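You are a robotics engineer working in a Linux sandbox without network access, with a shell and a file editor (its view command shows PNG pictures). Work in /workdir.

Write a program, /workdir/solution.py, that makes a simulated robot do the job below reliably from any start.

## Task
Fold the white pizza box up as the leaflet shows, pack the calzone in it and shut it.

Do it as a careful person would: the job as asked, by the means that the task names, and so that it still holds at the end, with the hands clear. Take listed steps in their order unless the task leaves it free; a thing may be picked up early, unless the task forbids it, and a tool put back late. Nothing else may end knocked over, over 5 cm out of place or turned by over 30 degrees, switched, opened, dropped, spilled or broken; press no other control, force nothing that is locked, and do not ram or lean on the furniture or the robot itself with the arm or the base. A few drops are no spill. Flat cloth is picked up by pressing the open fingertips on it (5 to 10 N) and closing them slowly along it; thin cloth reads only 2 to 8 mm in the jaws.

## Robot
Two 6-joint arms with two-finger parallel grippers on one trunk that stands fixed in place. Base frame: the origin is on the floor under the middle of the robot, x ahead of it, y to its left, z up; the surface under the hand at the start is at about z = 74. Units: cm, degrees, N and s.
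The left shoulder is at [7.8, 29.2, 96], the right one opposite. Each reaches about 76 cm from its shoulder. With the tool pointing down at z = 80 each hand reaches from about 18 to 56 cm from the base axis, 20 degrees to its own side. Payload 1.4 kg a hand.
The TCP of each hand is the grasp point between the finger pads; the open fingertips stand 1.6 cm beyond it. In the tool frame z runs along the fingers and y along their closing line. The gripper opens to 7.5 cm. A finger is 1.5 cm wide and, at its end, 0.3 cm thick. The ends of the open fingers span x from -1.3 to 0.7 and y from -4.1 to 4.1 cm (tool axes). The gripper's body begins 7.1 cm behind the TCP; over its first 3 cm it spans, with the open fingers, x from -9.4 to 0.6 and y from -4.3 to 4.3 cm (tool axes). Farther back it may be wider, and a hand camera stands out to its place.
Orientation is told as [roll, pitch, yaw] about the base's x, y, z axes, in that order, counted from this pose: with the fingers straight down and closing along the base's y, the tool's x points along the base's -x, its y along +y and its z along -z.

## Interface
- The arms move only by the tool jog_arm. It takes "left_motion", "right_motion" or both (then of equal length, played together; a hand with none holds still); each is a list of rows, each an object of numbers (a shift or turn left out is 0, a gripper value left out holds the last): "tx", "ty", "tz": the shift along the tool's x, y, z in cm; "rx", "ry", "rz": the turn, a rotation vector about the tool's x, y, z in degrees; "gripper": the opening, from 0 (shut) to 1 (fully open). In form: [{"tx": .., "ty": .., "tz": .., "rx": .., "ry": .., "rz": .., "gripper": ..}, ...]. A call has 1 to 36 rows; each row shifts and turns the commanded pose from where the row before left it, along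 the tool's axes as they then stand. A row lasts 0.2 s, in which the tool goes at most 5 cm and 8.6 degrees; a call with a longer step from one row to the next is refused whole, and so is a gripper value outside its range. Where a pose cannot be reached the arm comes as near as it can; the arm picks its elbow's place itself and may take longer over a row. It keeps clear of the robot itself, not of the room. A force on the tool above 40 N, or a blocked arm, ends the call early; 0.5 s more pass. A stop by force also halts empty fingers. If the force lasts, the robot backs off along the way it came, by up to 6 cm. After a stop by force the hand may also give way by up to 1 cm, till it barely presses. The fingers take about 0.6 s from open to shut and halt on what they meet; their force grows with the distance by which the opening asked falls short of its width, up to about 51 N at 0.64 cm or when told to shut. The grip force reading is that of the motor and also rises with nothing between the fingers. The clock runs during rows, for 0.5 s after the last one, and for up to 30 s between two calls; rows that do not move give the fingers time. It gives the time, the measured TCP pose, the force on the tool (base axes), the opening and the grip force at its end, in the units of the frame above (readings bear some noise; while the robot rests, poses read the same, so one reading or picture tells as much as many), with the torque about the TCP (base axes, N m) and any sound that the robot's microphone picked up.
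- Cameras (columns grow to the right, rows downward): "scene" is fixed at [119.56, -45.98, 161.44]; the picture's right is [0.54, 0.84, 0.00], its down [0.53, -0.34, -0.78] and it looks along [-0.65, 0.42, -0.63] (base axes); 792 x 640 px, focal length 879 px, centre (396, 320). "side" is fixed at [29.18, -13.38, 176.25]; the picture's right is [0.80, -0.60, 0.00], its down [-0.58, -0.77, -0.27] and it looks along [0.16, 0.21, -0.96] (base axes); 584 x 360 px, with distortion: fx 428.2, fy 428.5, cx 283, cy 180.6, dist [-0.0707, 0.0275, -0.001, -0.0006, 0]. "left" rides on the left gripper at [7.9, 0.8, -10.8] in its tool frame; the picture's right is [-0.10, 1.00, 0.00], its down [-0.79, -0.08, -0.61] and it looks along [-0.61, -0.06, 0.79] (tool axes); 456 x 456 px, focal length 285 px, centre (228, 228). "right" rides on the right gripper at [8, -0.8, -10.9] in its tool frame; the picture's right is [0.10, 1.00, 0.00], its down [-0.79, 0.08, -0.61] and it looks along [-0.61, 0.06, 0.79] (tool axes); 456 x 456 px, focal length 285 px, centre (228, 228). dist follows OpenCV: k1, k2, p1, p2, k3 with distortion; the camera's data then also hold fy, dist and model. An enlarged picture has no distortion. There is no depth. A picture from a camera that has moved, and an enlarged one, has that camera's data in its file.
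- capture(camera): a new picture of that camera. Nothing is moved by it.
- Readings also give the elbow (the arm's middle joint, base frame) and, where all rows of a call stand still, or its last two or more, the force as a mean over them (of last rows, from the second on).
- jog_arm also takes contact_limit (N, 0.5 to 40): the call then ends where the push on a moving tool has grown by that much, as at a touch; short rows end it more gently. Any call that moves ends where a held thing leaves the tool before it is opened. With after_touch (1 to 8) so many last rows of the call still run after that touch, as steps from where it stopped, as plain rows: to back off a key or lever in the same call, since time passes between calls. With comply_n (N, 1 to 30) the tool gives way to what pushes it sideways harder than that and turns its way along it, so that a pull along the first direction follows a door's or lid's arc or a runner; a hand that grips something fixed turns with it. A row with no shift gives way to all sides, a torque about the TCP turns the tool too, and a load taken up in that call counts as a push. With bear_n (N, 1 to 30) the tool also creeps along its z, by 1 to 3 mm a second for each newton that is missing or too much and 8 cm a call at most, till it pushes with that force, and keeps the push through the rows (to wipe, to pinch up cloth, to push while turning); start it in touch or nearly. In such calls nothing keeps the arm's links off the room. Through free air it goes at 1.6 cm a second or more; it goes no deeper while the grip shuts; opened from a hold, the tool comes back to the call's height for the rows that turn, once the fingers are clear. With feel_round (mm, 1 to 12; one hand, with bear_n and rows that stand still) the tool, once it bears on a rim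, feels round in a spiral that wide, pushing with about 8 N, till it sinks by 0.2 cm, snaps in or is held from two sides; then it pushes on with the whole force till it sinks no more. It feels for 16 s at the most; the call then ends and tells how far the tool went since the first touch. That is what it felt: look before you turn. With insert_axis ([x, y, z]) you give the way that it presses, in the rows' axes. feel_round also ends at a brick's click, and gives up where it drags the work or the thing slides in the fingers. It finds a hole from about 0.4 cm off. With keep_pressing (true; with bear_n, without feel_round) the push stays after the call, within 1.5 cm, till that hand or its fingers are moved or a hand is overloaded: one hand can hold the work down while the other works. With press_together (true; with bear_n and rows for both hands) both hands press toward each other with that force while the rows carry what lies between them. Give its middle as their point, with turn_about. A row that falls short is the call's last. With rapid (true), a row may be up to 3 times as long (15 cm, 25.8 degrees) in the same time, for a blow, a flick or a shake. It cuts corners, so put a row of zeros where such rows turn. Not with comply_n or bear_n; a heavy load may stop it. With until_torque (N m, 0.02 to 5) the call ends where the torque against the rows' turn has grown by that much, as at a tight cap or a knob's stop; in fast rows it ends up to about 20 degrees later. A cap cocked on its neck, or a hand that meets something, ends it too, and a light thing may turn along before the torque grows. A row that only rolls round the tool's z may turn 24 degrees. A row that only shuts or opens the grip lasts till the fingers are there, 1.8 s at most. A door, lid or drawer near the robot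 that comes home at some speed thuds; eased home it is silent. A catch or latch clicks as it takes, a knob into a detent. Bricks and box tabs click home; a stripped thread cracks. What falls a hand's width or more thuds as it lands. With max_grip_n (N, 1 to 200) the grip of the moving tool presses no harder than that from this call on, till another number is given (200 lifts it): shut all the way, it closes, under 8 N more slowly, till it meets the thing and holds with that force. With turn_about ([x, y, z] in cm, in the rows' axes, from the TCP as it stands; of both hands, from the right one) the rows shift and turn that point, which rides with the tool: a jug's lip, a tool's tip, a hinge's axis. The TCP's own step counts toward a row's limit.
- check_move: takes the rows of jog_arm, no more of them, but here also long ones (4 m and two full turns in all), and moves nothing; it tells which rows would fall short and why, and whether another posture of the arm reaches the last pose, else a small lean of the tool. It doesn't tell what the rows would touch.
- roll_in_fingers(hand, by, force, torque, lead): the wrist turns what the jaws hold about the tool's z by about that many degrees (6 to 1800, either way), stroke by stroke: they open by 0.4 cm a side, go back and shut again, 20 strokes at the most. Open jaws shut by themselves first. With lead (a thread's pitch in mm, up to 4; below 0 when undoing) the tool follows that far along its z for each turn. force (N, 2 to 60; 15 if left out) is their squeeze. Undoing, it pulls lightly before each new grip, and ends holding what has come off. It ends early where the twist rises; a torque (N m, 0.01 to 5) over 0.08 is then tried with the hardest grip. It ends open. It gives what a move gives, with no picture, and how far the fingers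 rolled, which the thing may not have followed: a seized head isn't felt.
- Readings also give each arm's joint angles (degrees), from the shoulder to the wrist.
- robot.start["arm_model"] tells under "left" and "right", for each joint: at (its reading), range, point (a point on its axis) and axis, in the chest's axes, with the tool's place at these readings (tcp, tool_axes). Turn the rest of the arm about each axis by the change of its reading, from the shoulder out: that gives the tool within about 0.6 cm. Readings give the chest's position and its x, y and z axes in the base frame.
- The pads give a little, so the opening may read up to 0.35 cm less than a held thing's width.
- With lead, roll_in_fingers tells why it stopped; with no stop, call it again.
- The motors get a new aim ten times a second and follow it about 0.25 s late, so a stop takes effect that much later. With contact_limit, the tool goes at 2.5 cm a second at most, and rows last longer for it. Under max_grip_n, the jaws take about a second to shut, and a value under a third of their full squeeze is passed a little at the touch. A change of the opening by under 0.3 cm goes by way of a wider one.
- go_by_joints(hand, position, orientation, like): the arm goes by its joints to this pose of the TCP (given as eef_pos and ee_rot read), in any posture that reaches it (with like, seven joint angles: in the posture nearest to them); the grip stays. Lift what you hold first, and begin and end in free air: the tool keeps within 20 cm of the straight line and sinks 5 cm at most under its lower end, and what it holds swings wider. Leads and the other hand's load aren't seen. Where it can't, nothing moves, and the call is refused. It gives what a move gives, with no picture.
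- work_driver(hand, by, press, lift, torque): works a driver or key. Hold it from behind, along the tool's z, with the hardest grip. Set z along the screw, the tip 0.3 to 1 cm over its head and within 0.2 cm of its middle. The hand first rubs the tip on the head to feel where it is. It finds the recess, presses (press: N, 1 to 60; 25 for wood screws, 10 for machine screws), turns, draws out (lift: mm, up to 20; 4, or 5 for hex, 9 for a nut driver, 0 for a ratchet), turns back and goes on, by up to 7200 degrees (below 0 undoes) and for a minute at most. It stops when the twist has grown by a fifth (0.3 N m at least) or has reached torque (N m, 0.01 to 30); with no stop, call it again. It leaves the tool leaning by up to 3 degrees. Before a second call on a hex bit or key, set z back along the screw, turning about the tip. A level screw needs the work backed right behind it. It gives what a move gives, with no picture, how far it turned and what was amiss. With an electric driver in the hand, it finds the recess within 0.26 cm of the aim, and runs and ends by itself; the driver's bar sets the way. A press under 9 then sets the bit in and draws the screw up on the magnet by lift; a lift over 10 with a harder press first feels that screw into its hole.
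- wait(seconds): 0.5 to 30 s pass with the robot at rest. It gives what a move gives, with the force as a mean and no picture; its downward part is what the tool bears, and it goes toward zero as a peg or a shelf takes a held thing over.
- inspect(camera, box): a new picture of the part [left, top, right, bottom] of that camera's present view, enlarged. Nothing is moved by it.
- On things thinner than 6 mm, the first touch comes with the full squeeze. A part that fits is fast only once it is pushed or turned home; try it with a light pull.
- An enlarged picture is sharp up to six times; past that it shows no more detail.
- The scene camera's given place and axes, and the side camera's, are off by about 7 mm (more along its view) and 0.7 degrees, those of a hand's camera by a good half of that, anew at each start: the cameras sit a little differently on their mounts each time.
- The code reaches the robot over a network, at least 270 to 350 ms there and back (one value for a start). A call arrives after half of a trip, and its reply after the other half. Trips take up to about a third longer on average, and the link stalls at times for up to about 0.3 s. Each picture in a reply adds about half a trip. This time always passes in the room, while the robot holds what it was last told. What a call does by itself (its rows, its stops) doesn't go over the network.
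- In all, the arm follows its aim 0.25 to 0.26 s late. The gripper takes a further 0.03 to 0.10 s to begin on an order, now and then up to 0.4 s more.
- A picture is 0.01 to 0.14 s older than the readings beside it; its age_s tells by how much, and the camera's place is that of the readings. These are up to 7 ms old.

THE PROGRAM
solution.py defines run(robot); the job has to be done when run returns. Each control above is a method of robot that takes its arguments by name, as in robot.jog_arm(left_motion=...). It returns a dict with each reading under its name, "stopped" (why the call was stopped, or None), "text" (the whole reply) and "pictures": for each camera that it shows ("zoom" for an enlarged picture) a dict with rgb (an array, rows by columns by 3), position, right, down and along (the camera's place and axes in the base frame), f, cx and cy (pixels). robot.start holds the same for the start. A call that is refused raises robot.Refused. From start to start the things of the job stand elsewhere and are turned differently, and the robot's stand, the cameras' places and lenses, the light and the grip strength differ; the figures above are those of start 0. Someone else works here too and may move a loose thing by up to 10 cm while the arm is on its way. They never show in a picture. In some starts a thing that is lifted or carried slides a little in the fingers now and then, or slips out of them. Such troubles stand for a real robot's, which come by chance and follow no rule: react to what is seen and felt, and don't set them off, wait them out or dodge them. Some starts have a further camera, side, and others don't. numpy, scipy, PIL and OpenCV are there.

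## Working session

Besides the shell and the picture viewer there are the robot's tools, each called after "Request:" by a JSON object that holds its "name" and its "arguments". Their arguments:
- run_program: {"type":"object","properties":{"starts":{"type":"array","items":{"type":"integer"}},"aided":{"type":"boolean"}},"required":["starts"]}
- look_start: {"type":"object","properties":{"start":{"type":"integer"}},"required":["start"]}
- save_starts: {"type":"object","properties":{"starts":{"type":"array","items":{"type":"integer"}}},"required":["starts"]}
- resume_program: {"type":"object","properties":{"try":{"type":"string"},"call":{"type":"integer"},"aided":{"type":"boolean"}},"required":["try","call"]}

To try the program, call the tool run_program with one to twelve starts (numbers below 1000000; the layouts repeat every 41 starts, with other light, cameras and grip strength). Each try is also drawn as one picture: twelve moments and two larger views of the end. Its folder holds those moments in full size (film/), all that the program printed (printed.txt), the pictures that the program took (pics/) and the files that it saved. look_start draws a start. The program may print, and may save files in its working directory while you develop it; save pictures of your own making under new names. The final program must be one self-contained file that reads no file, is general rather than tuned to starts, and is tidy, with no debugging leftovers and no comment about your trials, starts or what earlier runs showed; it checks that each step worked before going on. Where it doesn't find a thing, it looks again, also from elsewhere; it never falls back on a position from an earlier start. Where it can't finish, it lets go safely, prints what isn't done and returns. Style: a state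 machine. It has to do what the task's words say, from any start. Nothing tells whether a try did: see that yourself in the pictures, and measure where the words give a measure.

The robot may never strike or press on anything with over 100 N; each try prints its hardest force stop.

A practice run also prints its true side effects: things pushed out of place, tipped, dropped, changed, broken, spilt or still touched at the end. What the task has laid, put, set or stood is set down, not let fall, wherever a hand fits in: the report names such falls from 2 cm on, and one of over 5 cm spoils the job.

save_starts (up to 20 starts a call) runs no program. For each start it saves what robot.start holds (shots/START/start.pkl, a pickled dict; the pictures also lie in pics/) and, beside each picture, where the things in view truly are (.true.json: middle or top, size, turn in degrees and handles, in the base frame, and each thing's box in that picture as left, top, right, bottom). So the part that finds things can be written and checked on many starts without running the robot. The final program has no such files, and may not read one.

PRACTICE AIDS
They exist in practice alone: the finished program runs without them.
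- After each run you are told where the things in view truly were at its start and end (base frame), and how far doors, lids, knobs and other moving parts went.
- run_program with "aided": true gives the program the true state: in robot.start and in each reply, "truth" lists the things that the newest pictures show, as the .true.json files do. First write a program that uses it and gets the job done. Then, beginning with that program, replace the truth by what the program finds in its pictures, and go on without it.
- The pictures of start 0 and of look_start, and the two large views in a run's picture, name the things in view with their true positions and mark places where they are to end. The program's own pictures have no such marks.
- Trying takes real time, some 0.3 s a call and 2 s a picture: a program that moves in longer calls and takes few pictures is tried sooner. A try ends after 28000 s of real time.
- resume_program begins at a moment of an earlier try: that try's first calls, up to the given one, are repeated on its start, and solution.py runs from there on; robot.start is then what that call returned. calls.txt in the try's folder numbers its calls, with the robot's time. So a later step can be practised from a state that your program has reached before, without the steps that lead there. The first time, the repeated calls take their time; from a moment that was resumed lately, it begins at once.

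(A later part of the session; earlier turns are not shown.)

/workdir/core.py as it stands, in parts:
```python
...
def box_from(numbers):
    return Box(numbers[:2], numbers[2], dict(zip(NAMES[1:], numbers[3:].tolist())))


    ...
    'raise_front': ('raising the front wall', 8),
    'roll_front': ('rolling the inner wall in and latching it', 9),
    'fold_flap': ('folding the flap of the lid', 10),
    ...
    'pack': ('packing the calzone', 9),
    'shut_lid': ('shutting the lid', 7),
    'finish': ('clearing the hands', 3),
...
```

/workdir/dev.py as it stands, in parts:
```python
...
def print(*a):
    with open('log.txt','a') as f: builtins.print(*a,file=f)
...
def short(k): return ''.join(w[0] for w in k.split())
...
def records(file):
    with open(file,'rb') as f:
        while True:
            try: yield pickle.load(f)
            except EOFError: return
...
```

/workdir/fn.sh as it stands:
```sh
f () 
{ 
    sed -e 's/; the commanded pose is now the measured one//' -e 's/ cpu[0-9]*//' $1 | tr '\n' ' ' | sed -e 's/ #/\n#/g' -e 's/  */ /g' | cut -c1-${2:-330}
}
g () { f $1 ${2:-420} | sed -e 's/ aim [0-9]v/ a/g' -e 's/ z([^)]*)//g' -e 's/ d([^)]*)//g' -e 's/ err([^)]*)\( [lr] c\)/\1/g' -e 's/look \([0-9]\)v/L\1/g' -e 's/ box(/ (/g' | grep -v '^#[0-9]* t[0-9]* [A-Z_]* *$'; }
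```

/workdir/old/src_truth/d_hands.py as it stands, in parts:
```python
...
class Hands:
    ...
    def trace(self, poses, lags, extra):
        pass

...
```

```bash
cd /workdir; for n in 135 129 136; do echo "== $n"; grep ' shut_lid ' runs/087_start$n/trace.txt | head -n 62 | sed -e 's/ shut_lid//' -e 's/ rot([^)]*)//g' -e 's/ w0.0.//g' | awk 'NR>8' | cut -c1-210 | tail -n 40; done
```

```text
== 135
794 l goal(-3.1 12.4 19.0) lag(0.2 -0.1 -0.1) f(0 -0 1) | bw75 b(-0.2 0.3 0.1) tilt1 
796 l goal(-3.1 9.4 19.2) lag(0.1 0.0 -0.2) f(1 -1 -0) | bw85 b(-0.3 0.2 1.0) 
798 l goal(-3.1 6.9 19.0) lag(-0.1 -0.2 0.2) f(1 -1 -1) | bw90 l11 b(-0.3 0.2 1.4) 
800 l goal(-3.1 4.6 18.4) lag(-0.0 -0.2 0.1) f(1 -1 -1) | l20 b(-0.4 0.2 1.7) tilt1 
802 l goal(-3.1 2.3 17.4) lag(-0.0 -0.1 0.0) f(1 -1 -1) | l30 b(-0.4 0.2 2.0) tilt2 
804 l goal(-3.1 0.3 15.9) lag(0.2 -0.4 -0.2) f(1 -1 -1) | l38 lf61 b(-0.9 -0.1 9.8) 
806 l goal(-3.1 -1.5 14.1) lag(0.7 -0.1 -1.6) f(2 -3 -2) | l40 b(-1.7 -1.0 22.6) 
808 l goal(-3.1 -1.5 14.1) lag(0.7 -0.1 -1.6) f(1 -3 -3) | lbe94 b(-1.7 -1.0 22.6) 
810 l goal(-3.1 -1.5 14.1) lag(0.7 -0.1 -1.6) f(1 -3 -3) | llw84 b(-1.7 -1.1 22.7) 
812 l goal(-3.1 -3.0 11.8) lag(1.1 0.1 -3.7) f(1 -2 -3) | lf64 llw82 lbe98 b(-2.2 -2.4 33.1) 
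814 l goal(-3.1 -3.0 11.8) lag(1.1 0.2 -3.7) f(1 -2 -3) | llw79 lbe102 b(-2.2 -2.4 33.6) 
816 l goal(-3.1 -3.0 11.8) lag(1.0 0.2 -3.7) f(1 -2 -3) | lf63 ls88 llw76 lbe104 b(-2.2 -2.4 33.6) 
818 l goal(-3.1 -3.0 11.8) lag(1.1 1.2 -3.7) f(-0 -1 -1) r goal(0.4 -10.9 6.9) lag(-0.6 0.8 0.7) f(0 0 0) | wt81 iw98 lf8 b(-1.9 -3.0 35.0) tilt2 
820 l goal(-3.1 -3.0 11.8) lag(0.5 1.7 -3.6) f(1 -2 -3) r goal(0.4 -10.9 6.9) lag(-0.1 -0.3 -0.3) f(-1 1 1) | lf-12 b(-1.3 -3.4 35.5) tilt3 
822 l goal(-3.1 -3.0 11.8) lag(0.6 1.8 -3.6) f(1 -2 -4) r goal(0.4 -10.9 6.9) lag(0.1 -0.3 -0.3) f(-1 0 1) | lf-14 b(-1.3 -3.4 35.5) tilt3 
824 l goal(-3.1 -3.0 11.8) lag(0.6 1.9 -3.7) f(-0 -1 -1) r goal(0.4 -9.2 6.9) lag(0.1 -0.3 -0.2) f(0 1 0) | lf-37 b(-1.3 -3.5 36.5) tilt3 
826 l goal(-3.1 -3.0 11.8) lag(0.4 1.8 -3.7) f(1 -1 -4) r goal(0.4 -9.2 6.9) lag(-0.0 -0.2 -0.2) f(0 1 -0) | b(-1.3 -3.5 36.5) tilt3 
828 l goal(-3.1 -3.0 11.8) lag(0.4 1.8 -3.7) f(1 -1 -4) r goal(0.4 -9.2 6.9) lag(-0.2 -0.1 -0.1) f(0 0 -1) | b(-1.3 -3.6 36.5) tilt3 
830 l goal(-3.1 -3.0 11.8) lag(0.3 1.8 -3.7) f(-0 -1 -1) r goal(0.4 -8.0 6.9) lag(-0.0 -0.4 -0.1) f(0 2 0) | lf-51 b(-1.2 -3.7 36.8) tilt2 
832 l goal(-3.1 -3.0 11.8) lag(0.2 1.8 -3.7) f(1 -1 -4) r goal(0.4 -8.0 6.9) lag(-0.1 -0.4 -0.1) f(-0 1 0) | b(-1.2 -3.7 36.8) tilt2 
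834 l goal(-3.1 -3.0 11.8) lag(0.2 1.7 -3.6) f(1 -1 -4) r goal(0.4 -8.0 6.9) lag(-0.1 -0.3 -0.1) f(-0 0 0) | b(-1.2 -3.7 36.6) tilt2 
836 l goal(-3.1 -3.1 11.6) lag(0.2 1.8 -4.0) f(-0 -1 -1) r goal(0.4 -6.9 6.9) lag(-0.0 -0.1 -0.1) f(0 2 0) | lf-63 b(-1.2 -3.8 36.8) tilt1 
838 l goal(-3.1 -3.1 11.6) lag(0.1 1.7 -3.8) f(1 -1 -4) r goal(0.4 -6.9 6.9) lag(-0.0 -0.2 -0.1) f(-0 2 -0) | b(-1.2 -3.8 37.1) tilt1 
840 l goal(-3.1 -3.1 11.6) lag(0.2 1.8 -3.9) f(1 -1 -4) r goal(0.4 -6.9 6.9) lag(-0.1 -0.2 -0.1) f(-0 1 -0) | b(-1.2 -3.8 37.2) tilt1 
842 l goal(-3.1 -3.5 10.7) lag(-0.2 2.0 -4.7) f(0 -0 -1) r goal(0.4 -7.1 6.8) lag(-0.3 -0.4 -0.2) f(0 2 0) | lf-70 b(-0.8 -4.4 39.5) tilt1 
844 l goal(-3.1 -3.5 10.7) lag(-0.5 2.0 -4.6) f(1 -1 -4) r goal(0.4 -7.1 6.8) lag(-0.2 -0.3 -0.2) f(-0 1 -0) | lf-72 b(-0.7 -4.5 39.7) tilt1 
846 l goal(-3.1 -3.5 10.7) lag(-0.3 2.1 -4.6) f(1 -1 -4) r goal(0.4 -7.1 6.8) lag(-0.1 -0.3 -0.2) f(-1 1 -0) | b(-0.7 -4.5 39.7) tilt1 
848 l goal(-3.1 -3.9 9.8) lag(-0.6 2.5 -5.5) f(0 -0 -1) r goal(0.4 -7.2 6.7) lag(-0.2 -0.5 -0.3) f(0 2 0) | lf-80 b(-0.2 -5.0 41.7) tilt2 
850 l goal(-3.1 -3.9 9.8) lag(-0.7 2.5 -5.5) f(1 -1 -4) r goal(0.4 -7.2 6.7) lag(-0.2 -0.4 -0.2) f(-0 1 -0) | b(-0.2 -5.0 41.9) tilt2 
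852 l goal(-3.1 -3.9 9.8) lag(-0.6 2.5 -5.4) f(1 -1 -4) r goal(0.4 -7.2 6.7) lag(-0.1 -0.3 -0.2) f(-0 0 -0) | b(-0.2 -5.0 41.9) tilt2 
854 l goal(-3.1 -4.1 9.1) lag(-0.7 2.7 -6.2) f(-0 -0 -1) r goal(0.4 -7.4 6.6) lag(-0.1 -0.7 -0.4) f(0 2 0) | lf-83 b(-0.0 -5.2 42.5) tilt3 
856 l goal(-3.1 -4.1 9.1) lag(-0.7 2.8 -6.0) f(1 -1 -4) r goal(0.4 -7.4 6.6) lag(0.0 -0.6 -0.3) f(-0 1 -0) | lf-85 b(-0.0 -5.3 42.5) tilt3 
858 l goal(-3.1 -4.1 9.1) lag(-0.9 3.1 -5.9) f(1 -1 -4) r goal(0.4 -7.4 6.6) lag(-0.0 -0.2 -0.2) f(-0 -1 -0) | lf-89 b(0.4 -5.6 44.5) tilt4 
860 l goal(-3.1 -4.3 8.1) lag(-0.9 3.5 -6.8) f(-0 -0 -1) r goal(0.4 -7.7 6.6) lag(-0.0 -0.7 -0.3) f(0 1 0) | b(0.6 -5.9 45.5) tilt5 
862 l goal(-3.1 -4.3 8.1) lag(-1.0 3.3 -6.7) f(0 0 -4) r goal(0.4 -7.7 6.6) lag(-0.0 -0.6 -0.3) f(0 0 -0) | lf-90 b(0.7 -5.9 45.5) tilt5 
864 l goal(-3.1 -4.3 8.1) lag(-1.0 3.4 -6.7) f(0 0 -4) r goal(0.4 -7.7 6.6) lag(0.1 -0.3 -0.2) f(0 -1 -0) | lf-93 b(0.7 -5.9 45.5) tilt6 
866 l goal(-3.1 -4.4 7.6) lag(-0.1 4.2 -7.0) f(0 -0 -1) r goal(0.4 -10.6 7.2) lag(0.2 -0.5 0.1) f(0 0 0) | lf-75 b(0.6 -5.9 45.5) tilt11 
868 l goal(-3.1 -4.5 6.7) lag(0.3 4.9 -7.6) f(0 -0 -1) r goal(0.4 -12.1 8.0) lag(0.2 -0.3 0.5) f(0 0 0) | lf-63 b(0.9 -6.2 46.5) tilt14 
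870 l goal(-3.1 -4.6 5.7) lag(3.1 5.7 -5.6) f(0 0 0) r goal(0.4 -13.1 10.0) lag(0.3 -0.3 0.5) f(0 0 0) | bw49 l23 lf-44 lbe93 rlw73 b(2.9 -17.2 14.5) tilt46 stopped in row 3 (left hand): the arm was blocked; th
872 l goal(-3.1 -4.6 12.7) lag(0.0 -0.3 0.2) f(0 0 0) r goal(0.4 -13.1 12.0) lag(0.1 0.0 0.4) f(0 0 0) | b(-1.1 -24.9 -105.5) tilt150 
== 129
755 l goal(2.8 -3.0 11.8) lag(-1.3 1.2 -4.1) f(0 -1 -1) r goal(-0.4 -11.2 6.9) lag(1.2 1.4 2.2) f(0 0 0) | wt86 iw94 lf47 b(1.4 -3.3 -15.5) tilt1 
757 l goal(2.8 -3.0 11.8) lag(-0.9 1.5 -3.5) f(-1 -1 -4) r goal(-0.4 -11.2 6.9) lag(-0.1 -0.6 0.2) f(0 1 3) | b(0.9 -4.2 -14.5) 
759 l goal(2.8 -3.0 11.8) lag(-0.9 1.5 -3.5) f(-1 -1 -4) r goal(-0.4 -11.2 6.9) lag(-0.1 -0.6 -0.1) f(-0 -0 3) | b(0.9 -4.2 -14.5) 
761 l goal(2.8 -3.0 11.8) lag(-1.0 1.5 -3.7) f(0 -1 -1) r goal(-0.4 -9.5 6.9) lag(0.2 -0.5 0.5) f(-0 1 0) | bw91 b(0.9 -4.2 -14.7) 
763 l goal(2.8 -3.0 11.8) lag(-0.9 1.5 -3.6) f(-1 -0 -4) r goal(-0.4 -9.5 6.9) lag(0.2 -0.4 0.3) f(-0 -0 1) | b(0.9 -4.2 -14.7) 
765 l goal(2.8 -3.0 11.8) lag(-0.9 1.5 -3.5) f(-1 -0 -4) r goal(-0.4 -9.5 6.9) lag(0.0 -0.1 0.1) f(-1 -1 2) | ls90 b(0.9 -4.2 -14.7) 
767 l goal(2.8 -3.0 11.8) lag(-1.0 1.5 -3.6) f(0 -1 -1) r goal(-0.4 -8.3 6.9) lag(0.3 -0.8 0.3) f(-0 2 0) | llw80 lbe104 rlw80 b(0.9 -4.2 -14.7) 
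769 l goal(2.8 -3.0 11.8) lag(-0.9 1.5 -3.6) f(-1 -0 -4) r goal(-0.4 -8.3 6.9) lag(0.3 -0.6 0.3) f(-0 1 1) | b(0.9 -4.2 -14.7) 
771 l goal(2.8 -3.0 11.8) lag(-0.9 1.5 -3.5) f(-1 -0 -4) r goal(-0.4 -8.3 6.9) lag(0.2 -0.3 0.2) f(-0 -0 2) | b(0.9 -4.2 -14.7) 
773 l goal(2.8 -3.1 11.6) lag(-0.9 1.4 -3.8) f(0 -1 -1) r goal(-0.4 -7.2 6.9) lag(0.3 -0.8 0.3) f(-0 2 0) | b(0.9 -4.2 -14.7) 
775 l goal(2.8 -3.1 11.6) lag(-0.8 1.5 -3.7) f(-1 -1 -4) r goal(-0.4 -7.2 6.9) lag(0.3 -0.6 0.1) f(-0 1 1) | b(0.9 -4.2 -14.7) 
777 l goal(2.8 -3.1 11.6) lag(-0.8 1.5 -3.6) f(-1 -1 -4) r goal(-0.4 -7.2 6.9) lag(0.1 -0.2 0.2) f(-0 -0 1) | b(0.9 -4.2 -14.7) 
779 l goal(2.8 -3.5 10.7) lag(-0.7 1.5 -4.5) f(0 -0 -1) r goal(-0.4 -7.4 6.8) lag(0.2 -0.8 0.0) f(-0 2 0) | b(0.6 -4.7 -14.1) 
781 l goal(2.8 -3.5 10.7) lag(-0.7 1.6 -4.4) f(-0 -1 -4) r goal(-0.4 -7.4 6.8) lag(0.1 -0.6 0.0) f(-0 1 0) | rs89 b(0.6 -4.7 -14.0) 
783 l goal(2.8 -3.5 10.7) lag(-0.7 1.6 -4.4) f(-0 -1 -4) r goal(-0.4 -7.4 6.8) lag(0.2 -0.3 0.2) f(-0 -0 1) | b(0.6 -4.7 -14.0) 
785 l goal(2.8 -3.8 9.9) lag(-0.6 1.7 -5.0) f(0 -0 -1) r goal(-0.4 -7.5 6.7) lag(0.3 -0.8 0.1) f(-0 2 0) | lf50 b(0.4 -5.5 -14.1) 
787 l goal(2.8 -3.8 9.9) lag(-0.5 1.8 -5.0) f(-0 -1 -4) r goal(-0.4 -7.5 6.7) lag(0.2 -0.6 0.1) f(-0 1 1) | b(0.4 -5.5 -14.1) 
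789 l goal(2.8 -3.8 9.9) lag(-0.5 1.8 -5.0) f(-0 -1 -4) r goal(-0.4 -7.5 6.7) lag(0.2 -0.5 0.0) f(-0 -0 1) | b(0.4 -5.5 -14.1) 
791 l goal(2.8 -4.0 9.2) lag(-0.5 1.8 -5.6) f(0 -0 -1) r goal(-0.4 -7.7 6.6) lag(0.2 -0.9 -0.1) f(-0 2 0) | b(0.3 -5.9 -14.1) 
793 l goal(2.8 -4.0 9.2) lag(-0.5 1.8 -5.4) f(-0 -1 -4) r goal(-0.4 -7.7 6.6) lag(0.1 -0.6 -0.0) f(-0 1 0) | rlw78 b(0.3 -5.9 -14.1) 
795 l goal(2.8 -4.0 9.2) lag(-0.5 1.8 -5.5) f(-0 -1 -4) r goal(-0.4 -7.7 6.6) lag(0.1 -0.3 0.1) f(-0 -0 1) | b(0.3 -5.9 -14.1) 
797 l goal(2.8 -4.3 8.3) lag(-0.5 2.1 -6.3) f(0 -0 -1) r goal(-0.4 -8.0 6.6) lag(0.1 -0.8 0.0) f(-0 1 0) | lf52 b(0.3 -6.5 -13.8) 
799 l goal(2.8 -4.3 8.3) lag(-0.5 2.1 -6.2) f(-0 -1 -4) r goal(-0.4 -8.0 6.6) lag(0.2 -0.5 0.0) f(-0 0 0) | b(0.3 -6.5 -13.8) 
801 l goal(2.8 -4.3 8.3) lag(-0.5 2.1 -6.2) f(-0 -1 -4) r goal(-0.4 -8.0 6.6) lag(0.2 -0.2 0.1) f(-0 -0 1) | llw78 b(0.3 -6.5 -13.8) 
803 l goal(2.8 -4.3 7.8) lag(-0.4 2.3 -6.7) f(0 -0 -1) r goal(-0.4 -10.9 7.2) lag(0.1 -0.2 0.3) f(0 0 0) | b(0.2 -6.8 -13.4) 
805 l goal(2.8 -4.5 6.9) lag(-0.6 2.5 -7.2) f(0 -0 -1) r goal(-0.4 -12.4 8.0) lag(0.1 -0.2 0.3) f(0 0 0) | b(0.1 -7.6 -13.7) 
807 l goal(2.8 -4.6 6.0) lag(-0.6 2.5 -7.9) f(0 -0 -6) r goal(-0.4 -13.4 10.0) lag(0.3 -0.2 0.6) f(0 0 0) | lf42 b(0.1 -7.6 -13.5) 
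809 l goal(2.8 -4.6 13.0) lag(-0.1 0.0 0.1) f(0 0 0) r goal(-0.4 -13.4 12.0) lag(0.2 -0.1 0.9) f(0 0 0) | l37 lf47 lbe96 rbe96 b(0.1 -7.6 -13.7) 
873 r goal(-0.0 -13.0 3.2) lag(-0.2 0.2 -0.1) f(0 0 0) | bw31 l17 lf59 ls91 rbe93 b(0.2 0.1 0.3) 
875 r goal(-0.0 -10.1 3.2) lag(0.3 -0.1 0.6) f(0 0 0) | b(0.2 0.1 0.3) 
882 l goal(-3.0 27.4 12.6) lag(0.1 -0.1 0.0) f(0 0 0) | b(-0.1 -0.2 -0.3) 
884 l goal(-3.0 24.0 12.6) lag(0.2 0.1 -0.0) f(0 0 0) | b(-0.1 -0.2 -0.3) 
886 l goal(-3.0 21.0 15.2) lag(0.3 0.3 -0.1) f(-0 -1 1) | bw40 b(-0.1 -0.2 -0.3) 
888 l goal(-3.0 17.9 17.1) lag(0.0 0.0 -0.1) f(0 1 1) | bw49 b(-0.1 -0.2 -0.3) 
890 l goal(-3.0 14.8 18.4) lag(-0.0 -0.0 0.0) f(0 1 1) | bw57 l21 b(-0.1 -0.2 -0.3) 
892 l goal(-3.0 11.5 19.1) lag(0.0 -0.0 -0.1) f(0 0 1) | bw65 l24 b(-0.1 -0.2 -0.3) 
894 l goal(-3.0 8.1 19.2) lag(-0.0 -0.0 0.1) f(0 0 0) | bw73 l26 b(-0.1 -0.2 -0.3) 
896 l goal(-3.0 5.5 18.8) lag(0.0 -0.1 -0.0) f(0 0 -0) | bw80 l28 b(-0.1 -0.2 -0.3) 
898 l goal(-3.0 3.2 17.9) lag(-0.0 -0.1 -0.0) f(0 -1 -1) | bw86 l31 b(-0.1 -0.2 -0.3) 
900 l goal(-3.0 1.1 16.7) lag(0.0 -0.1 0.1) f(0 -1 -1) | bw90 l35 b(-0.1 -0.2 -0.3) 
== 136
716 l goal(0.0 19.0 16.6) lag(0.0 0.1 -0.1) f(-0 1 2) | bw55 l9 b(-0.2 -0.0 -0.8) 
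718 l goal(0.0 15.5 18.1) lag(0.1 -0.1 -0.2) f(-0 1 2) | bw65 b(-0.2 -0.0 -0.5) 
720 l goal(0.0 12.2 19.0) lag(0.1 -0.1 -0.1) f(-0 0 1) | bw75 b(-0.2 -0.0 -0.5) 
722 l goal(0.0 9.2 19.2) lag(-0.0 0.0 -0.1) f(-0 0 0) | bw84 b(-0.2 -0.0 -0.5) 
724 l goal(0.0 6.7 19.0) lag(0.1 -0.1 0.1) f(-0 0 -0) | bw90 b(-0.2 -0.0 -0.5) 
726 l goal(0.0 4.3 18.3) lag(0.0 -0.4 0.1) f(0 -0 -0) | l19 b(-0.2 -0.0 -0.5) 
728 l goal(0.0 2.1 17.2) lag(-0.1 -0.2 0.0) f(-0 -1 -1) | l30 b(-0.2 -0.0 -0.8) 
730 l goal(0.0 0.2 15.8) lag(-0.0 -0.1 0.0) f(-0 -1 -1) | l40 b(-0.2 -0.0 -0.8) 
732 l goal(0.0 -1.5 14.1) lag(0.0 0.1 0.2) f(-0 -2 -1) | l52 llw88 b(-0.2 -0.0 -0.8) 
734 l goal(0.0 -3.0 11.7) lag(0.1 0.0 0.1) f(-0 -1 -1) | l64 b(-0.2 -0.0 -0.8) 
736 l goal(0.0 -3.0 11.7) lag(-0.0 0.1 0.2) f(-0 -1 -1) r goal(-0.3 -11.3 6.9) lag(0.2 -0.2 0.6) f(0 0 0) | b(-0.1 -0.0 -0.9) 
738 l goal(0.0 -3.0 11.7) lag(-0.0 0.1 0.2) f(0 0 -0) r goal(-0.3 -11.3 6.9) lag(-0.0 -0.0 0.1) f(0 -1 2) | b(-0.1 -0.0 -0.9) 
740 l goal(0.0 -3.0 11.7) lag(-0.0 0.1 0.2) f(-0 -1 -1) r goal(-0.3 -9.6 6.9) lag(0.1 -0.0 0.4) f(0 1 0) | lf62 b(-0.1 -0.0 -0.9) 
742 l goal(0.0 -3.0 11.7) lag(0.0 0.1 0.1) f(-0 -1 -1) r goal(-0.3 -8.4 6.9) lag(0.1 0.7 0.8) f(0 2 0) | lf69 b(-0.1 -0.0 -0.8) 
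744 l goal(0.0 -3.0 11.7) lag(0.0 -0.1 -0.0) f(0 -0 -1) r goal(-0.3 -8.4 6.9) lag(0.0 0.3 0.7) f(-0 3 1) | bw89 lf74 b(-0.1 -0.0 -0.8) 
746 l goal(0.0 -3.0 11.7) lag(0.0 -0.1 -0.1) f(0 -0 -1) r goal(-0.3 -8.4 6.9) lag(0.1 0.2 0.7) f(-0 3 3) | b(-0.1 -0.0 -0.8) 
748 l goal(0.0 -3.1 11.5) lag(0.0 -0.2 -0.2) f(0 -1 -1) r goal(-0.3 -7.4 6.9) lag(0.1 0.8 1.3) f(0 2 0) | lf85 b(-0.1 -0.0 -0.8) 
750 l goal(0.0 -3.1 11.5) lag(0.0 -0.2 -0.3) f(-0 -2 -2) r goal(-0.3 -7.4 6.9) lag(0.1 0.4 0.8) f(-0 3 3) | lf92 b(-0.1 -0.0 -1.1) 
752 l goal(0.0 -3.1 11.5) lag(0.0 -0.1 -0.2) f(-0 -3 -3) r goal(-0.3 -7.4 6.9) lag(0.1 0.4 0.8) f(-0 2 3) | bw90 lf95 b(-0.2 -0.1 -1.1) 
754 l goal(0.0 -3.5 10.7) lag(-0.0 -0.3 -0.9) f(0 -0 -1) r goal(-0.3 -7.5 6.8) lag(0.0 0.4 1.1) f(0 2 0) | b(-0.2 -0.1 -0.8) 
756 l goal(0.0 -3.5 10.7) lag(-0.1 0.0 -0.9) f(-0 -3 -3) r goal(-0.3 -7.5 6.8) lag(0.0 0.5 1.1) f(-0 2 3) | lf97 b(-0.1 -0.5 -1.4) 
758 l goal(0.0 -3.5 10.7) lag(-0.1 0.1 -0.9) f(-0 -2 -3) r goal(-0.3 -7.5 6.8) lag(0.0 0.5 1.0) f(-0 2 3) | b(-0.1 -0.6 -1.4) 
760 l goal(0.0 -3.9 9.8) lag(-0.0 -0.0 -1.4) f(-0 -0 -1) r goal(-0.3 -7.6 6.7) lag(0.1 0.7 1.3) f(0 2 0) | b(-0.1 -0.6 -1.4) 
762 l goal(0.0 -3.9 9.8) lag(-0.1 0.3 -1.5) f(-0 -2 -3) r goal(-0.3 -7.6 6.7) lag(0.1 0.6 1.3) f(-0 2 3) | lf102 b(-0.0 -0.9 -2.0) 
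764 l goal(0.0 -3.9 9.8) lag(-0.1 0.4 -1.5) f(-0 -2 -4) r goal(-0.3 -7.6 6.7) lag(0.1 0.6 1.3) f(-0 2 3) | lf104 b(0.0 -1.2 -2.0) 
766 l goal(0.0 -4.1 9.1) lag(-0.1 0.3 -2.0) f(-0 -0 -1) r goal(-0.3 -7.8 6.6) lag(0.1 0.6 1.4) f(0 2 0) | b(0.0 -1.2 -2.1) 
768 l goal(0.0 -4.1 9.1) lag(-0.1 0.5 -1.5) f(-0 -2 -4) r goal(-0.3 -7.8 6.6) lag(0.2 0.5 1.1) f(-0 2 3) | l67 lf110 b(-0.0 -1.2 -2.4) 
770 l goal(0.0 -4.1 9.1) lag(-0.1 0.7 -1.3) f(-0 -2 -4) r goal(-0.3 -7.8 6.6) lag(0.1 0.5 1.1) f(-0 2 3) | l69 lf114 b(-0.0 -1.2 -2.4) 
772 l goal(0.0 -4.3 8.2) lag(-0.2 0.6 -1.8) f(0 -0 -1) r goal(-0.3 -8.1 6.6) lag(0.1 0.3 1.2) f(0 1 0) | l71 b(-0.0 -1.2 -2.1) 
774 l goal(0.0 -4.3 8.2) lag(-0.2 0.3 -0.2) f(-0 -1 -4) r goal(-0.3 -8.1 6.6) lag(0.1 0.3 0.6) f(-0 1 3) | bw87 l81 lf116 rbe93 b(0.1 -1.0 -2.7) 
776 l goal(0.0 -4.3 8.2) lag(-0.1 0.2 -0.1) f(-0 -1 -4) r goal(-0.3 -8.1 6.6) lag(0.1 0.2 0.7) f(-0 1 3) | l82 lf113 rbe89 b(0.0 -0.7 -3.0) 
778 l goal(0.0 -4.4 7.8) lag(-0.1 0.2 -0.0) f(0 -0 -1) r goal(-0.3 -11.0 7.2) lag(-0.0 -0.1 0.3) f(0 0 0) | l84 lf92 b(0.0 -0.7 -3.0) 
780 l goal(0.0 -4.5 6.8) lag(-0.2 0.1 -0.3) f(-0 -0 -1) r goal(-0.3 -12.5 8.0) lag(0.1 -0.2 0.4) f(0 0 0) | l87 b(0.0 -0.7 -3.0) 
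782 l goal(0.0 -4.6 5.9) lag(-0.2 -0.2 0.7) f(-0 -0 -6) r goal(-0.3 -13.5 10.0) lag(0.3 -0.2 0.9) f(0 0 0) | l94 lf86 rs90 b(0.1 -0.6 -3.4) 
784 l goal(0.0 -4.6 12.9) lag(-0.4 0.2 0.6) f(0 0 0) r goal(-0.3 -13.5 12.0) lag(0.2 -0.1 0.7) f(0 0 0) | b(-0.0 -0.6 -3.0) 
```

```bash
cd /workdir; cat > t9.py <<'EOF'
from dev import *
import sys
for n in sys.argv[2:]:
  folder=f'runs/{sys.argv[1]}_start{n}'
  st=[r for r in records(folder+'/state.pkl') if r['state']=='shut_lid'][0]
  vs=[r for r in records(folder+'/views.pkl') if r['kind']=='aim' and r['call']>st['call']]
  tr=[l for l in open(folder+'/trace.txt') if ' shut_lid ' in l]
  c=int(tr[0].split()[0]); v=[r for r in vs if r['call']<c+12][-1]
  T=box_from(v['true']).angles; G=box_from(v['got']).angles
  builtins.print(n,st['call'],' '.join(f"{short(k)}{T[k]:.1f}({G[k]:.0f})" for k in ('left side','right side','left lid wing','right lid wing','left back ear','right back ear','lid flap')))
EOF
python3 t9.py 087 135 129 145 128 127 136 142 147; for n in 129 145 128 127 142 147; do echo "== $n"; grep ' shut_lid ' runs/087_start$n/trace.txt | head -n 32 | grep -v ' r goal' | sed -e 's/ shut_lid//' -e 's/ rot([^)]*)//g' -e 's/ w0.0.//g' | awk 'NR>9' | head -n 9| cut -c1-150 ; done
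```

```text
135 767 ls91.4(90) rs89.4(90) llw85.7(86) rlw87.6(87) lbe90.9(91) rbe95.2(96) lf63.4(63)
129 702 ls91.3(90) rs90.1(90) llw86.9(86) rlw85.1(85) lbe94.1(96) rbe91.9(93) lf57.7(57)
145 843 ls91.1(90) rs91.2(90) llw85.4(86) rlw85.3(83) lbe91.7(93) rbe93.7(97) lf60.9(62)
128 770 ls91.1(90) rs91.1(90) llw84.3(84) rlw87.5(86) lbe90.4(93) rbe88.3(89) lf53.5(54)
127 811 ls90.9(90) rs91.4(90) llw86.5(85) rlw86.0(86) lbe92.4(93) rbe94.6(95) lf59.6(59)
136 693 ls90.4(90) rs88.9(90) llw86.4(86) rlw87.1(86) lbe89.8(91) rbe93.5(95) lf55.3(56)
142 742 ls91.1(90) rs91.4(90) llw89.0(90) rlw89.9(90) lbe91.7(92) rbe91.8(94) lf51.8(52)
147 753 ls91.1(90) rs88.9(90) llw89.1(88) rlw89.2(88) lbe89.2(90) rbe95.6(96) lf67.5(67)
== 129
733 l goal(2.8 9.2 19.2) lag(-0.0 -0.0 -0.0) f(0 -0 -0) | b(-0.1 0.1 -0.3) 
735 l goal(2.8 6.7 19.0) lag(0.0 -0.1 0.1) f(0 -0 -0) | l11 b(-0.1 0.1 -0.3) 
737 l goal(2.8 4.3 18.3) lag(0.1 -0.2 0.1) f(0 -1 -1) | l21 b(-0.1 0.1 -0.3) 
739 l goal(2.8 2.1 17.2) lag(0.1 -0.1 0.1) f(0 -1 -1) | l31 b(-0.1 0.1 -0.5) 
741 l goal(2.8 0.1 15.7) lag(-0.2 -0.2 -0.3) f(0 -1 -1) | l39 b(0.1 0.1 -0.2) tilt1 
743 l goal(2.8 -1.6 14.0) lag(-0.6 0.2 -2.4) f(0 -2 -2) | b(0.6 -0.6 -4.5) tilt5 
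745 l goal(2.8 -1.6 14.0) lag(-0.6 0.5 -2.5) f(-0 -3 -3) | rlw84 rbe94 b(0.7 -0.7 -5.5) tilt6 
747 l goal(2.8 -1.6 14.0) lag(-0.6 0.6 -2.5) f(-1 -2 -4) | llw86 b(0.7 -0.7 -5.5) tilt6 
749 l goal(2.8 -3.0 11.8) lag(-0.4 1.6 -5.4) f(-1 -2 -4) | rbe97 b(0.6 -1.0 -5.5) tilt14 
== 145
888 l goal(-0.2 10.0 19.2) lag(0.1 0.0 0.1) f(0 -1 0) | bw82 b(-0.5 -0.2 1.3) 
890 l goal(-0.2 7.5 19.1) lag(-0.1 0.0 0.0) f(0 -0 0) | bw90 b(-0.5 -0.2 1.3) 
892 l goal(-0.2 5.1 18.6) lag(-0.1 -0.2 0.1) f(0 -0 0) | l18 b(-0.4 -0.3 1.3) 
894 l goal(-0.2 2.8 17.6) lag(-0.1 -0.3 0.1) f(0 -1 -0) | l28 b(-0.5 -0.2 1.3) 
896 l goal(-0.2 0.7 16.3) lag(-0.1 -0.2 0.1) f(0 -2 -1) | l39 b(-0.5 -0.2 1.7) 
898 l goal(-0.2 -1.1 14.6) lag(-1.2 -0.3 -1.3) f(0 -2 -1) | lf64 b(0.8 -1.6 -6.6) 
900 l goal(-0.2 -1.1 14.6) lag(-1.2 -0.3 -1.3) f(0 -3 -3) | b(0.8 -1.8 -6.7) 
902 l goal(-0.2 -1.1 14.6) lag(-1.2 -0.3 -1.3) f(0 -3 -3) | b(0.8 -1.8 -7.0) 
904 l goal(-0.2 -3.0 11.8) lag(-3.6 0.3 -3.8) f(0 -3 -3) | lf85 llw84 rlw84 b(2.4 -3.5 -19.2) tilt4 
== 128
798 l goal(-3.0 18.5 16.9) lag(0.1 -0.1 -0.1) f(1 -3 -2) | bw56 l8 b(0.3 0.4 0.7) tilt1 
800 l goal(-3.0 15.4 18.2) lag(0.1 0.0 -0.0) f(1 -3 -2) | bw66 b(0.3 0.4 0.7) tilt1 
802 l goal(-3.0 12.2 19.1) lag(0.1 0.0 0.0) f(1 -3 -2) | bw77 b(0.2 0.3 1.3) 
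804 l goal(-3.0 9.1 19.3) lag(-0.0 0.0 0.1) f(1 -3 -2) | bw86 b(0.2 0.3 1.3) 
806 l goal(-3.0 6.7 19.1) lag(-0.1 -0.2 0.1) f(1 -3 -2) | bw90 l12 b(0.2 0.3 1.3) 
808 l goal(-3.0 4.3 18.4) lag(-0.1 -0.2 0.1) f(1 -3 -2) | l22 b(0.1 0.3 1.9) 
810 l goal(-3.0 2.1 17.4) lag(0.0 -0.2 0.1) f(1 -3 -2) | l32 b(0.0 0.4 2.6) 
812 l goal(-3.0 0.0 15.9) lag(0.1 -0.2 -0.5) f(1 -3 -2) | l39 b(-0.1 0.4 3.8) tilt2 
814 l goal(-3.0 0.0 15.9) lag(0.1 -0.2 -0.5) f(1 -3 -2) | b(-0.2 0.3 4.2) tilt1 
== 127
856 l goal(2.8 9.5 19.3) lag(0.2 0.1 -0.0) f(1 -1 -1) | bw83 b(0.0 -0.2 -0.1) 
858 l goal(2.8 7.0 19.2) lag(0.0 -0.1 -0.0) f(1 -1 -1) | bw90 b(0.0 -0.2 -0.1) 
860 l goal(2.8 4.5 18.5) lag(0.0 -0.4 -0.0) f(1 -1 -1) | l18 b(0.1 -0.3 -0.1) 
862 l goal(2.8 2.2 17.5) lag(-0.1 -0.1 -0.0) f(1 -3 -2) | l29 b(0.1 -0.3 -0.6) 
864 l goal(2.8 0.2 16.0) lag(-0.1 -0.0 -0.1) f(1 -3 -2) | l39 b(0.3 -0.4 -1.4) 
866 l goal(2.8 -1.6 14.2) lag(-1.3 0.1 -1.8) f(1 -3 -3) | b(1.5 -1.7 -11.5) 
868 l goal(2.8 -1.6 14.2) lag(-1.2 0.1 -1.8) f(-0 -3 -3) | b(1.5 -1.7 -11.5) 
870 l goal(2.8 -1.6 14.2) lag(-1.3 0.2 -1.7) f(-0 -2 -3) | b(1.5 -1.7 -11.7) 
872 l goal(2.8 -3.3 11.7) lag(-2.7 0.8 -4.0) f(-1 -2 -4) | llw84 rlw84 b(3.2 -3.3 -24.6) 
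== 142
779 l goal(-0.0 9.2 19.2) lag(0.1 -0.1 -0.0) f(1 -2 -1) | bw78 b(-0.9 -0.2 -1.0) tilt5 
781 l goal(-0.0 6.7 19.0) lag(0.0 -0.2 0.1) f(1 -2 -1) | bw86 b(-0.9 -0.2 -1.0) tilt5 
783 l goal(-0.0 4.4 18.4) lag(0.0 -0.1 -0.0) f(1 -2 -2) | bw90 l14 b(-0.9 -0.2 -1.0) tilt5 
785 l goal(-0.0 2.2 17.3) lag(-0.1 0.0 -0.0) f(1 -2 -2) | l26 b(-0.9 -0.2 -2.0) tilt5 
787 l goal(-0.0 0.2 15.9) lag(-0.1 0.2 -0.0) f(1 -2 -2) | l38 b(-0.9 -0.2 -2.0) tilt4 
789 l goal(-0.0 -1.5 14.1) lag(-0.2 -0.2 0.0) f(1 -2 -2) | l49 lf56 b(-0.9 -0.3 -2.0) tilt3 
791 l goal(-0.0 -3.1 11.7) lag(-0.1 -0.1 0.1) f(0 -2 -2) | l63 b(-0.9 -0.3 -2.0) tilt3 
== 147
781 l goal(-0.0 9.6 19.3) lag(-0.1 -0.1 -0.0) f(0 -1 -0) | bw81 b(-0.3 -0.0 0.5) 
783 l goal(-0.0 7.1 19.2) lag(0.1 -0.3 0.1) f(0 -1 -0) | bw88 b(-0.3 -0.0 0.5) 
785 l goal(-0.0 4.7 18.6) lag(0.2 -0.1 0.1) f(0 -2 -1) | bw90 l18 b(-0.3 -0.0 0.5) 
787 l goal(-0.0 2.4 17.5) lag(0.2 -0.1 0.1) f(0 -2 -1) | l29 b(-0.3 -0.0 0.5) 
789 l goal(-0.0 0.4 16.2) lag(0.1 -0.1 0.0) f(1 -2 -1) | l39 b(-0.3 -0.0 0.2) 
791 l goal(-0.0 -1.3 14.5) lag(-0.2 0.1 -0.0) f(1 -2 -1) | l50 b(0.2 -0.2 -3.7) 
793 l goal(-0.0 -3.1 11.8) lag(-0.1 0.0 -0.1) f(1 -2 -1) | l64 b(0.2 -0.1 -3.7) 
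```

```bash
cd /workdir; . ./fn.sh; g runs/087_start130/log.txt 420 | sed -n '/RAISE_FRONT/,$p' | head -n 12;  grep ' roll_front ' runs/087_start130/trace.txt | head -n 34 | sed -e 's/ roll_front//' | cut -c1-190
```

```text
#478 t911 RAISE_FRONT goal (29.7 2.7 16.0) 3s carry a l c0.1 L4 (29.6 2.8 16.2) a l c0.1 a r c0.3 L4 (29.6 3.0 16.6) fw=51
#514 t982 ROLL_FRONT a l c0.8 a r c0.7 !! 541 ['stopped in row 2 (right hand): the held thing left the tool'] !! 559 ['right hand out of reach, approached as far as the arm can: row 5 (row 5: the arm would meet the other arm; short by 0.6 cm and 2.0 degrees)'] Trouble while rolling the inner wall in and latching it: the ri
#560 t1048 RECOVER L6 Eiw-89 Els-4 Elfe+5 BAD (30.6 4.4 19.7) fw=54 wt=40 iw=75 lfe=90 rfe=90
#568 t1054 ROLL_FRONT a Eiw-88 Els-4 Elfe+5 BAD l c1.2 a Eiw-89 Elfe+5 BAD r c2.5 L4 Elfe+5 Erfe+4 (30.6 4.1 19.7) fw=42
#651 t1164 ROLL_FRONT a Elfe+5 Erfe+4 l c1.2 a err(-0.4 -0.2 0.3) Elfe+5 Erfe+4 r c1.8 !! 713 ['the right forearm leant on something, up to 5 N'] L4 Elfe+5 Erfe+4 (30.4 3.7 18.8) fw=41
#731 t1267 ROLL_FRONT a Elfe+5 Erfe+4 l c1.4 a err(-0.4 -0.2 0.6) Elfe+5 Erfe+4 r c1.3 L4 Eiw-4 (30.1 3.2 16.6) fw=51 wt=37
#811 t1373 ROLL_FRONT a l c1.4 a r c0.7 !! 875 ['stopped in row 1 (right hand): the force on the tool passed its limit at 40 N (the readings are from after the stop)'] Trouble while rolling the inner wall in and latching it: the right hand was stopped: stopped in row 1 (right hand): the force on the tool passed its limit a
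#876 t1455 RECOVER L4 Eiw-7 (29.9 2.3 15.4) wt=40 lfe=93 rfe=93
#882 t1461 ROLL_FRONT a l c0.7 a r c0.5 L4 (29.7 2.0 13.9) fw=51 wt=37
#962 t1563 ROLL_FRONT a l c0.7 a r c0.2 L4 Elfe+4 (29.5 1.7 12.3) fw=51 STOPPED END t1666 calls 1042 pics 432 
518 l goal(4.0 3.0 3.5) lag(-0.1 0.2 -0.4) rot(0 0 0) f(0 0 0) w0.00 | fw51 wt1 iw24 lfe96 lbe94 rs91 rfe93 rbe92 b(-0.0 -0.1 -0.2) 
520 l goal(4.0 3.0 0.5) lag(0.4 -0.6 0.4) rot(-1 -1 0) f(0 0 -16) w0.00 | b(-0.0 -0.1 -0.2) 
524 r goal(-5.0 -17.9 8.3) lag(-0.2 0.0 -0.2) rot(0 0 -0) f(0 0 0) w4.15 | b(0.5 0.0 -0.4) 
526 r goal(-5.0 -15.7 6.7) lag(0.1 0.1 -0.0) rot(-0 -0 -0) f(0 0 0) w4.15 | fw55 iw28 b(0.5 0.0 -0.7) 
528 r goal(-5.0 -10.8 6.9) lag(0.4 0.0 0.0) rot(-0 -1 -0) f(0 1 0) w4.14 | fw87 wt4 b(0.5 0.0 -0.7) 
530 r goal(-5.0 -8.8 6.7) lag(0.3 0.6 -0.2) rot(0 -0 -0) f(1 2 0) w4.12 | fw91 wt10 iw39 b(0.5 0.0 -0.7) 
532 r goal(-5.0 -8.8 6.7) lag(0.3 0.4 -0.1) rot(0 -0 -0) f(1 3 -1) w4.12 | wt12 iw42 b(0.5 0.0 -0.7) 
534 r goal(-5.0 -7.5 5.8) lag(0.5 0.1 -0.6) rot(-0 -1 -0) f(0 3 -1) w4.13 | wt23 iw52 rfe96 b(0.5 0.0 -0.7) 
536 r goal(-5.0 -7.5 5.8) lag(0.4 0.0 -0.3) rot(-0 -1 -0) f(0 3 -2) w4.13 | iw54 b(0.5 0.0 -0.7) 
538 r goal(-5.0 -7.5 4.7) lag(0.3 -0.2 -0.3) rot(-1 -1 0) f(1 3 -5) w4.03 | wt29 iw72 b(0.5 0.0 -0.7) 
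540 r goal(-5.0 -7.7 3.9) lag(0.3 -0.3 -0.1) rot(-1 -0 0) f(1 3 -5) w3.44 | iw95 b(0.5 0.0 -0.7) 
542 r goal(-5.0 -8.1 3.1) lag(0.4 0.0 -0.4) rot(-1 -1 -0) f(0 0 0) w2.49 | fw88 wt26 iw120 lfe92 rfe91 b(0.5 0.0 -0.7) stopped in row 2 (right hand): the held thing left the tool; the comman
544 r goal(-5.0 -8.1 3.1) lag(0.1 -0.3 0.0) rot(-0 -0 0) f(2 3 -6) w2.52 | fw90 iw123 b(0.5 0.0 -0.7) 
546 r goal(-5.0 -8.5 2.5) lag(0.1 -0.3 -0.2) rot(-1 0 0) f(2 3 -6) w1.73 | iw134 lfe90 b(0.5 0.1 -1.0) 
548 r goal(-5.0 -8.7 2.0) lag(0.1 -0.1 -0.8) rot(0 -0 0) f(0 0 0) w0.84 | wt55 iw124 b(0.6 0.1 -0.7) 
550 r goal(-5.0 -8.7 2.0) lag(0.2 -0.1 -0.4) rot(-0 -1 0) f(0 0 -20) w0.82 | wt58 iw121 b(0.6 0.1 -0.7) 
552 r goal(-5.0 -8.7 2.0) lag(0.1 -0.1 -0.3) rot(0 -1 1) f(0 0 -20) w1.31 | wt69 iw110 b(0.6 0.1 -0.7) 
554 r goal(-5.0 -8.7 2.0) lag(-0.4 0.1 -0.8) rot(-2 0 -1) f(0 0 0) w1.04 | wt59 iw121 b(0.8 0.1 0.5) tilt1 
556 r goal(-5.0 -8.7 2.0) lag(-0.3 0.0 0.2) rot(1 1 -2) f(0 0 -22) w1.06 | wt69 iw109 rfe90 b(1.0 0.2 0.2) 
558 r goal(-5.0 -8.7 2.0) lag(-0.2 -0.6 0.2) rot(-1 1 -1) f(0 0 -22) w1.27 | b(1.0 0.7 -0.4) 
560 r goal(-5.0 -8.7 2.0) lag(-1.1 -0.5 0.2) rot(-9 3 0) f(0 0 0) w1.69 | iw107 b(1.2 0.6 0.6) out of reach
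573 l goal(4.0 3.0 3.5) lag(-0.1 0.4 -0.3) rot(0 0 0) f(0 0 0) w0.00 | fw52 wt40 iw74 b(0.1 -0.1 -0.1) 
575 l goal(4.0 3.0 0.5) lag(0.2 -0.6 0.4) rot(-1 -0 -0) f(0 0 -16) w0.00 | b(0.1 -0.1 -0.1) 
582 r goal(-5.1 -18.2 8.2) lag(0.1 -0.0 -0.2) rot(-0 -0 -0) f(0 0 0) w4.09 | b(0.0 -0.0 -0.0) 
584 r goal(-5.1 -16.0 6.6) lag(0.3 0.1 0.4) rot(-0 -1 -0) f(0 0 0) w4.09 | b(0.0 -0.0 -0.0) 
586 r goal(-5.1 -10.9 7.0) lag(0.3 -0.6 0.1) rot(-1 -1 0) f(0 1 0) w4.09 | b(0.0 -0.0 -0.0) 
588 r goal(-5.1 -10.9 7.0) lag(0.1 -0.4 0.1) rot(-1 -0 0) f(1 0 1) w4.09 | b(0.0 -0.0 -0.0) 
590 r goal(-5.1 -8.9 6.8) lag(-0.0 -0.1 -0.2) rot(-1 0 -0) f(1 -0 1) w4.09 | b(0.0 -0.0 -0.0) 
592 r goal(-5.1 -7.5 5.8) lag(0.1 -0.6 -0.9) rot(-1 0 1) f(0 3 -1) w4.09 | fw60 wt43 iw78 rfe94 b(0.0 -0.0 -0.0) 
594 r goal(-5.1 -7.5 5.8) lag(0.1 -0.7 -0.8) rot(-1 -0 0) f(-0 3 -3) w4.08 | b(0.0 -0.0 -0.0) 
596 r goal(-5.1 -7.5 5.8) lag(-0.1 -0.7 -0.7) rot(-1 -0 0) f(-1 3 -5) w4.07 | b(0.0 -0.0 -0.0) 
598 r goal(-5.1 -7.5 4.7) lag(-0.1 -0.8 -1.4) rot(-2 -0 1) f(-1 3 -9) w4.06 | b(0.0 -0.0 -0.3) 
600 r goal(-5.1 -7.5 4.7) lag(-0.1 -0.8 -1.4) rot(-2 -0 1) f(-2 3 -11) w4.05 | b(0.0 -0.0 -0.3) 
602 r goal(-5.1 -7.5 4.7) lag(-0.1 -0.8 -1.4) rot(-2 -0 1) f(-2 3 -11) w4.05 | b(0.0 -0.0 -0.3) 
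```

```bash
cd /workdir; . ./fn.sh; for n in 127 135 145 128 142 136 147 129; do echo "== $n"; g runs/087_start$n/log.txt 250 | grep -E 'ROLL_FRONT' | cut -c1-260; done; grep -E ' slide ' runs/087_start124/trace.txt | head -n 8 | cut -c1-260
```

```text
== 127
#510 t1042 ROLL_FRONT a l c0.7 a r c0.0 !! 551 ['heard: click, click'] L4 (44.1 7.2 -39.3) fw=90 wt=88 iw=92 ls=89 lfe=90 rs=89
== 135
#425 t862 ROLL_FRONT a l c0.3 a r c0.0 !! 463 ['heard: click, click'] L4 (33.0 -0.6 0.4) fw=90 wt=83 iw=96 lfe=90 rfe=90
== 145
#527 t1017 ROLL_FRONT a err(-0.0 -0.4 -0.3) Eiw+5 l c1.4 a err(0.2 -0.3 0.5) Eiw+5 r c0.0 !! 564 ['heard: click, click'] L4 (27.7 6.3 9.3) fw=90 wt=87 iw=92 lfe=90 r
== 128
#470 t966 ROLL_FRONT a Eiw+6 l c0.6 a err(-0.2 -0.4 0.6) Eiw+7 r c2.8 !! 501 ['heard: click, click'] L4 (30.8 -3.4 19.4) fw=90 wt=90 iw=89 ls=89 rfe=90
== 142
#410 t826 ROLL_FRONT a err(0.8 -0.2 -0.2) Efw-8 Eiw+11 Elfe-5 BAD l c0.6 a err(0.1 -0.3 -2.0) Efw-7 Eiw+11 Elfe-5 BAD r c0.1 !! 452 ['heard: click, click'] L4 err(0.1 -0.
== 136
#410 t843 ROLL_FRONT a l c1.0 a r c0.3 !! 442 ['stopped in row 2 (right hand): the held thing left the tool'] !! 446 ['stopped in row 1 (right hand): the held thing left the 
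== 147
#393 t812 ROLL_FRONT a l c0.4 a Eiw+4 r c0.0 !! 424 ['stopped in row 1 (right hand): the held thing left the tool'] !! 434 ['heard: click, click'] L4 
== 129
#399 t803 ROLL_FRONT a l c0.7 a r c0.0 !! 446 ['heard: click, click'] L4 (33.1 8.4 7.9) fw=90 wt=88 iw=91
48 slide l goal(4.2 12.0 3.3) lag(-0.0 0.2 -0.4) rot(0 0 -0) f(0 0 0) w0.00 r goal(-4.3 0.0 3.7) lag(-0.3 -0.2 -0.3) rot(-0 -0 -0) f(0 0 0) w0.00 
49 slide l goal(4.2 12.0 0.3) lag(-0.0 -0.3 0.2) rot(-0 0 0) f(0 0 -9) w0.00 r goal(-4.3 0.0 0.7) lag(0.1 -0.3 0.4) rot(-0 -0 -0) f(0 0 -9) w0.00 
50 slide l goal(4.6 14.5 0.3) lag(0.0 0.3 0.1) rot(1 0 0) f(0 0 0) w0.00 r goal(-5.1 3.4 0.7) lag(-1.2 1.2 -0.2) rot(3 3 0) f(0 0 0) w0.00 stopped in row 3 (right hand): the arm was blocked (hand on something outside); the commanded pose is now the measured on
64 slide l goal(4.0 12.0 3.3) lag(-0.2 0.1 -0.3) rot(0 0 -0) f(0 0 0) w0.00 r goal(-4.5 -5.0 3.7) lag(-0.2 0.0 -0.3) rot(0 0 -0) f(0 0 0) w0.00 
65 slide l goal(4.0 12.0 0.3) lag(-0.0 -0.2 0.2) rot(-1 -0 -0) f(0 0 -9) w0.00 r goal(-4.5 -5.0 0.7) lag(0.2 -0.2 0.4) rot(-0 -0 -0) f(0 0 -9) w0.00 
66 slide l goal(7.3 15.2 0.3) lag(0.2 0.3 0.2) rot(0 -1 -0) f(3 3 -9) w0.00 r goal(-2.9 -0.8 0.7) lag(-0.2 0.4 0.3) rot(1 1 0) f(2 4 -9) w0.00 
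67 slide l goal(10.6 18.3 0.3) lag(0.3 0.6 0.1) rot(1 -1 -0) f(0 0 0) w0.00 r goal(-1.3 3.4 0.7) lag(-0.7 0.7 -0.2) rot(3 2 0) f(0 0 0) w0.00 stopped in row 4 (right hand): the arm was blocked (hand on something outside); the commanded pose is now the measured
79 slide l goal(4.7 5.1 3.3) lag(-0.0 0.1 -0.2) rot(0 0 0) f(0 0 0) w0.00 r goal(-3.8 -12.0 3.6) lag(-0.2 0.3 -0.1) rot(0 0 0) f(0 0 0) w0.00 
```

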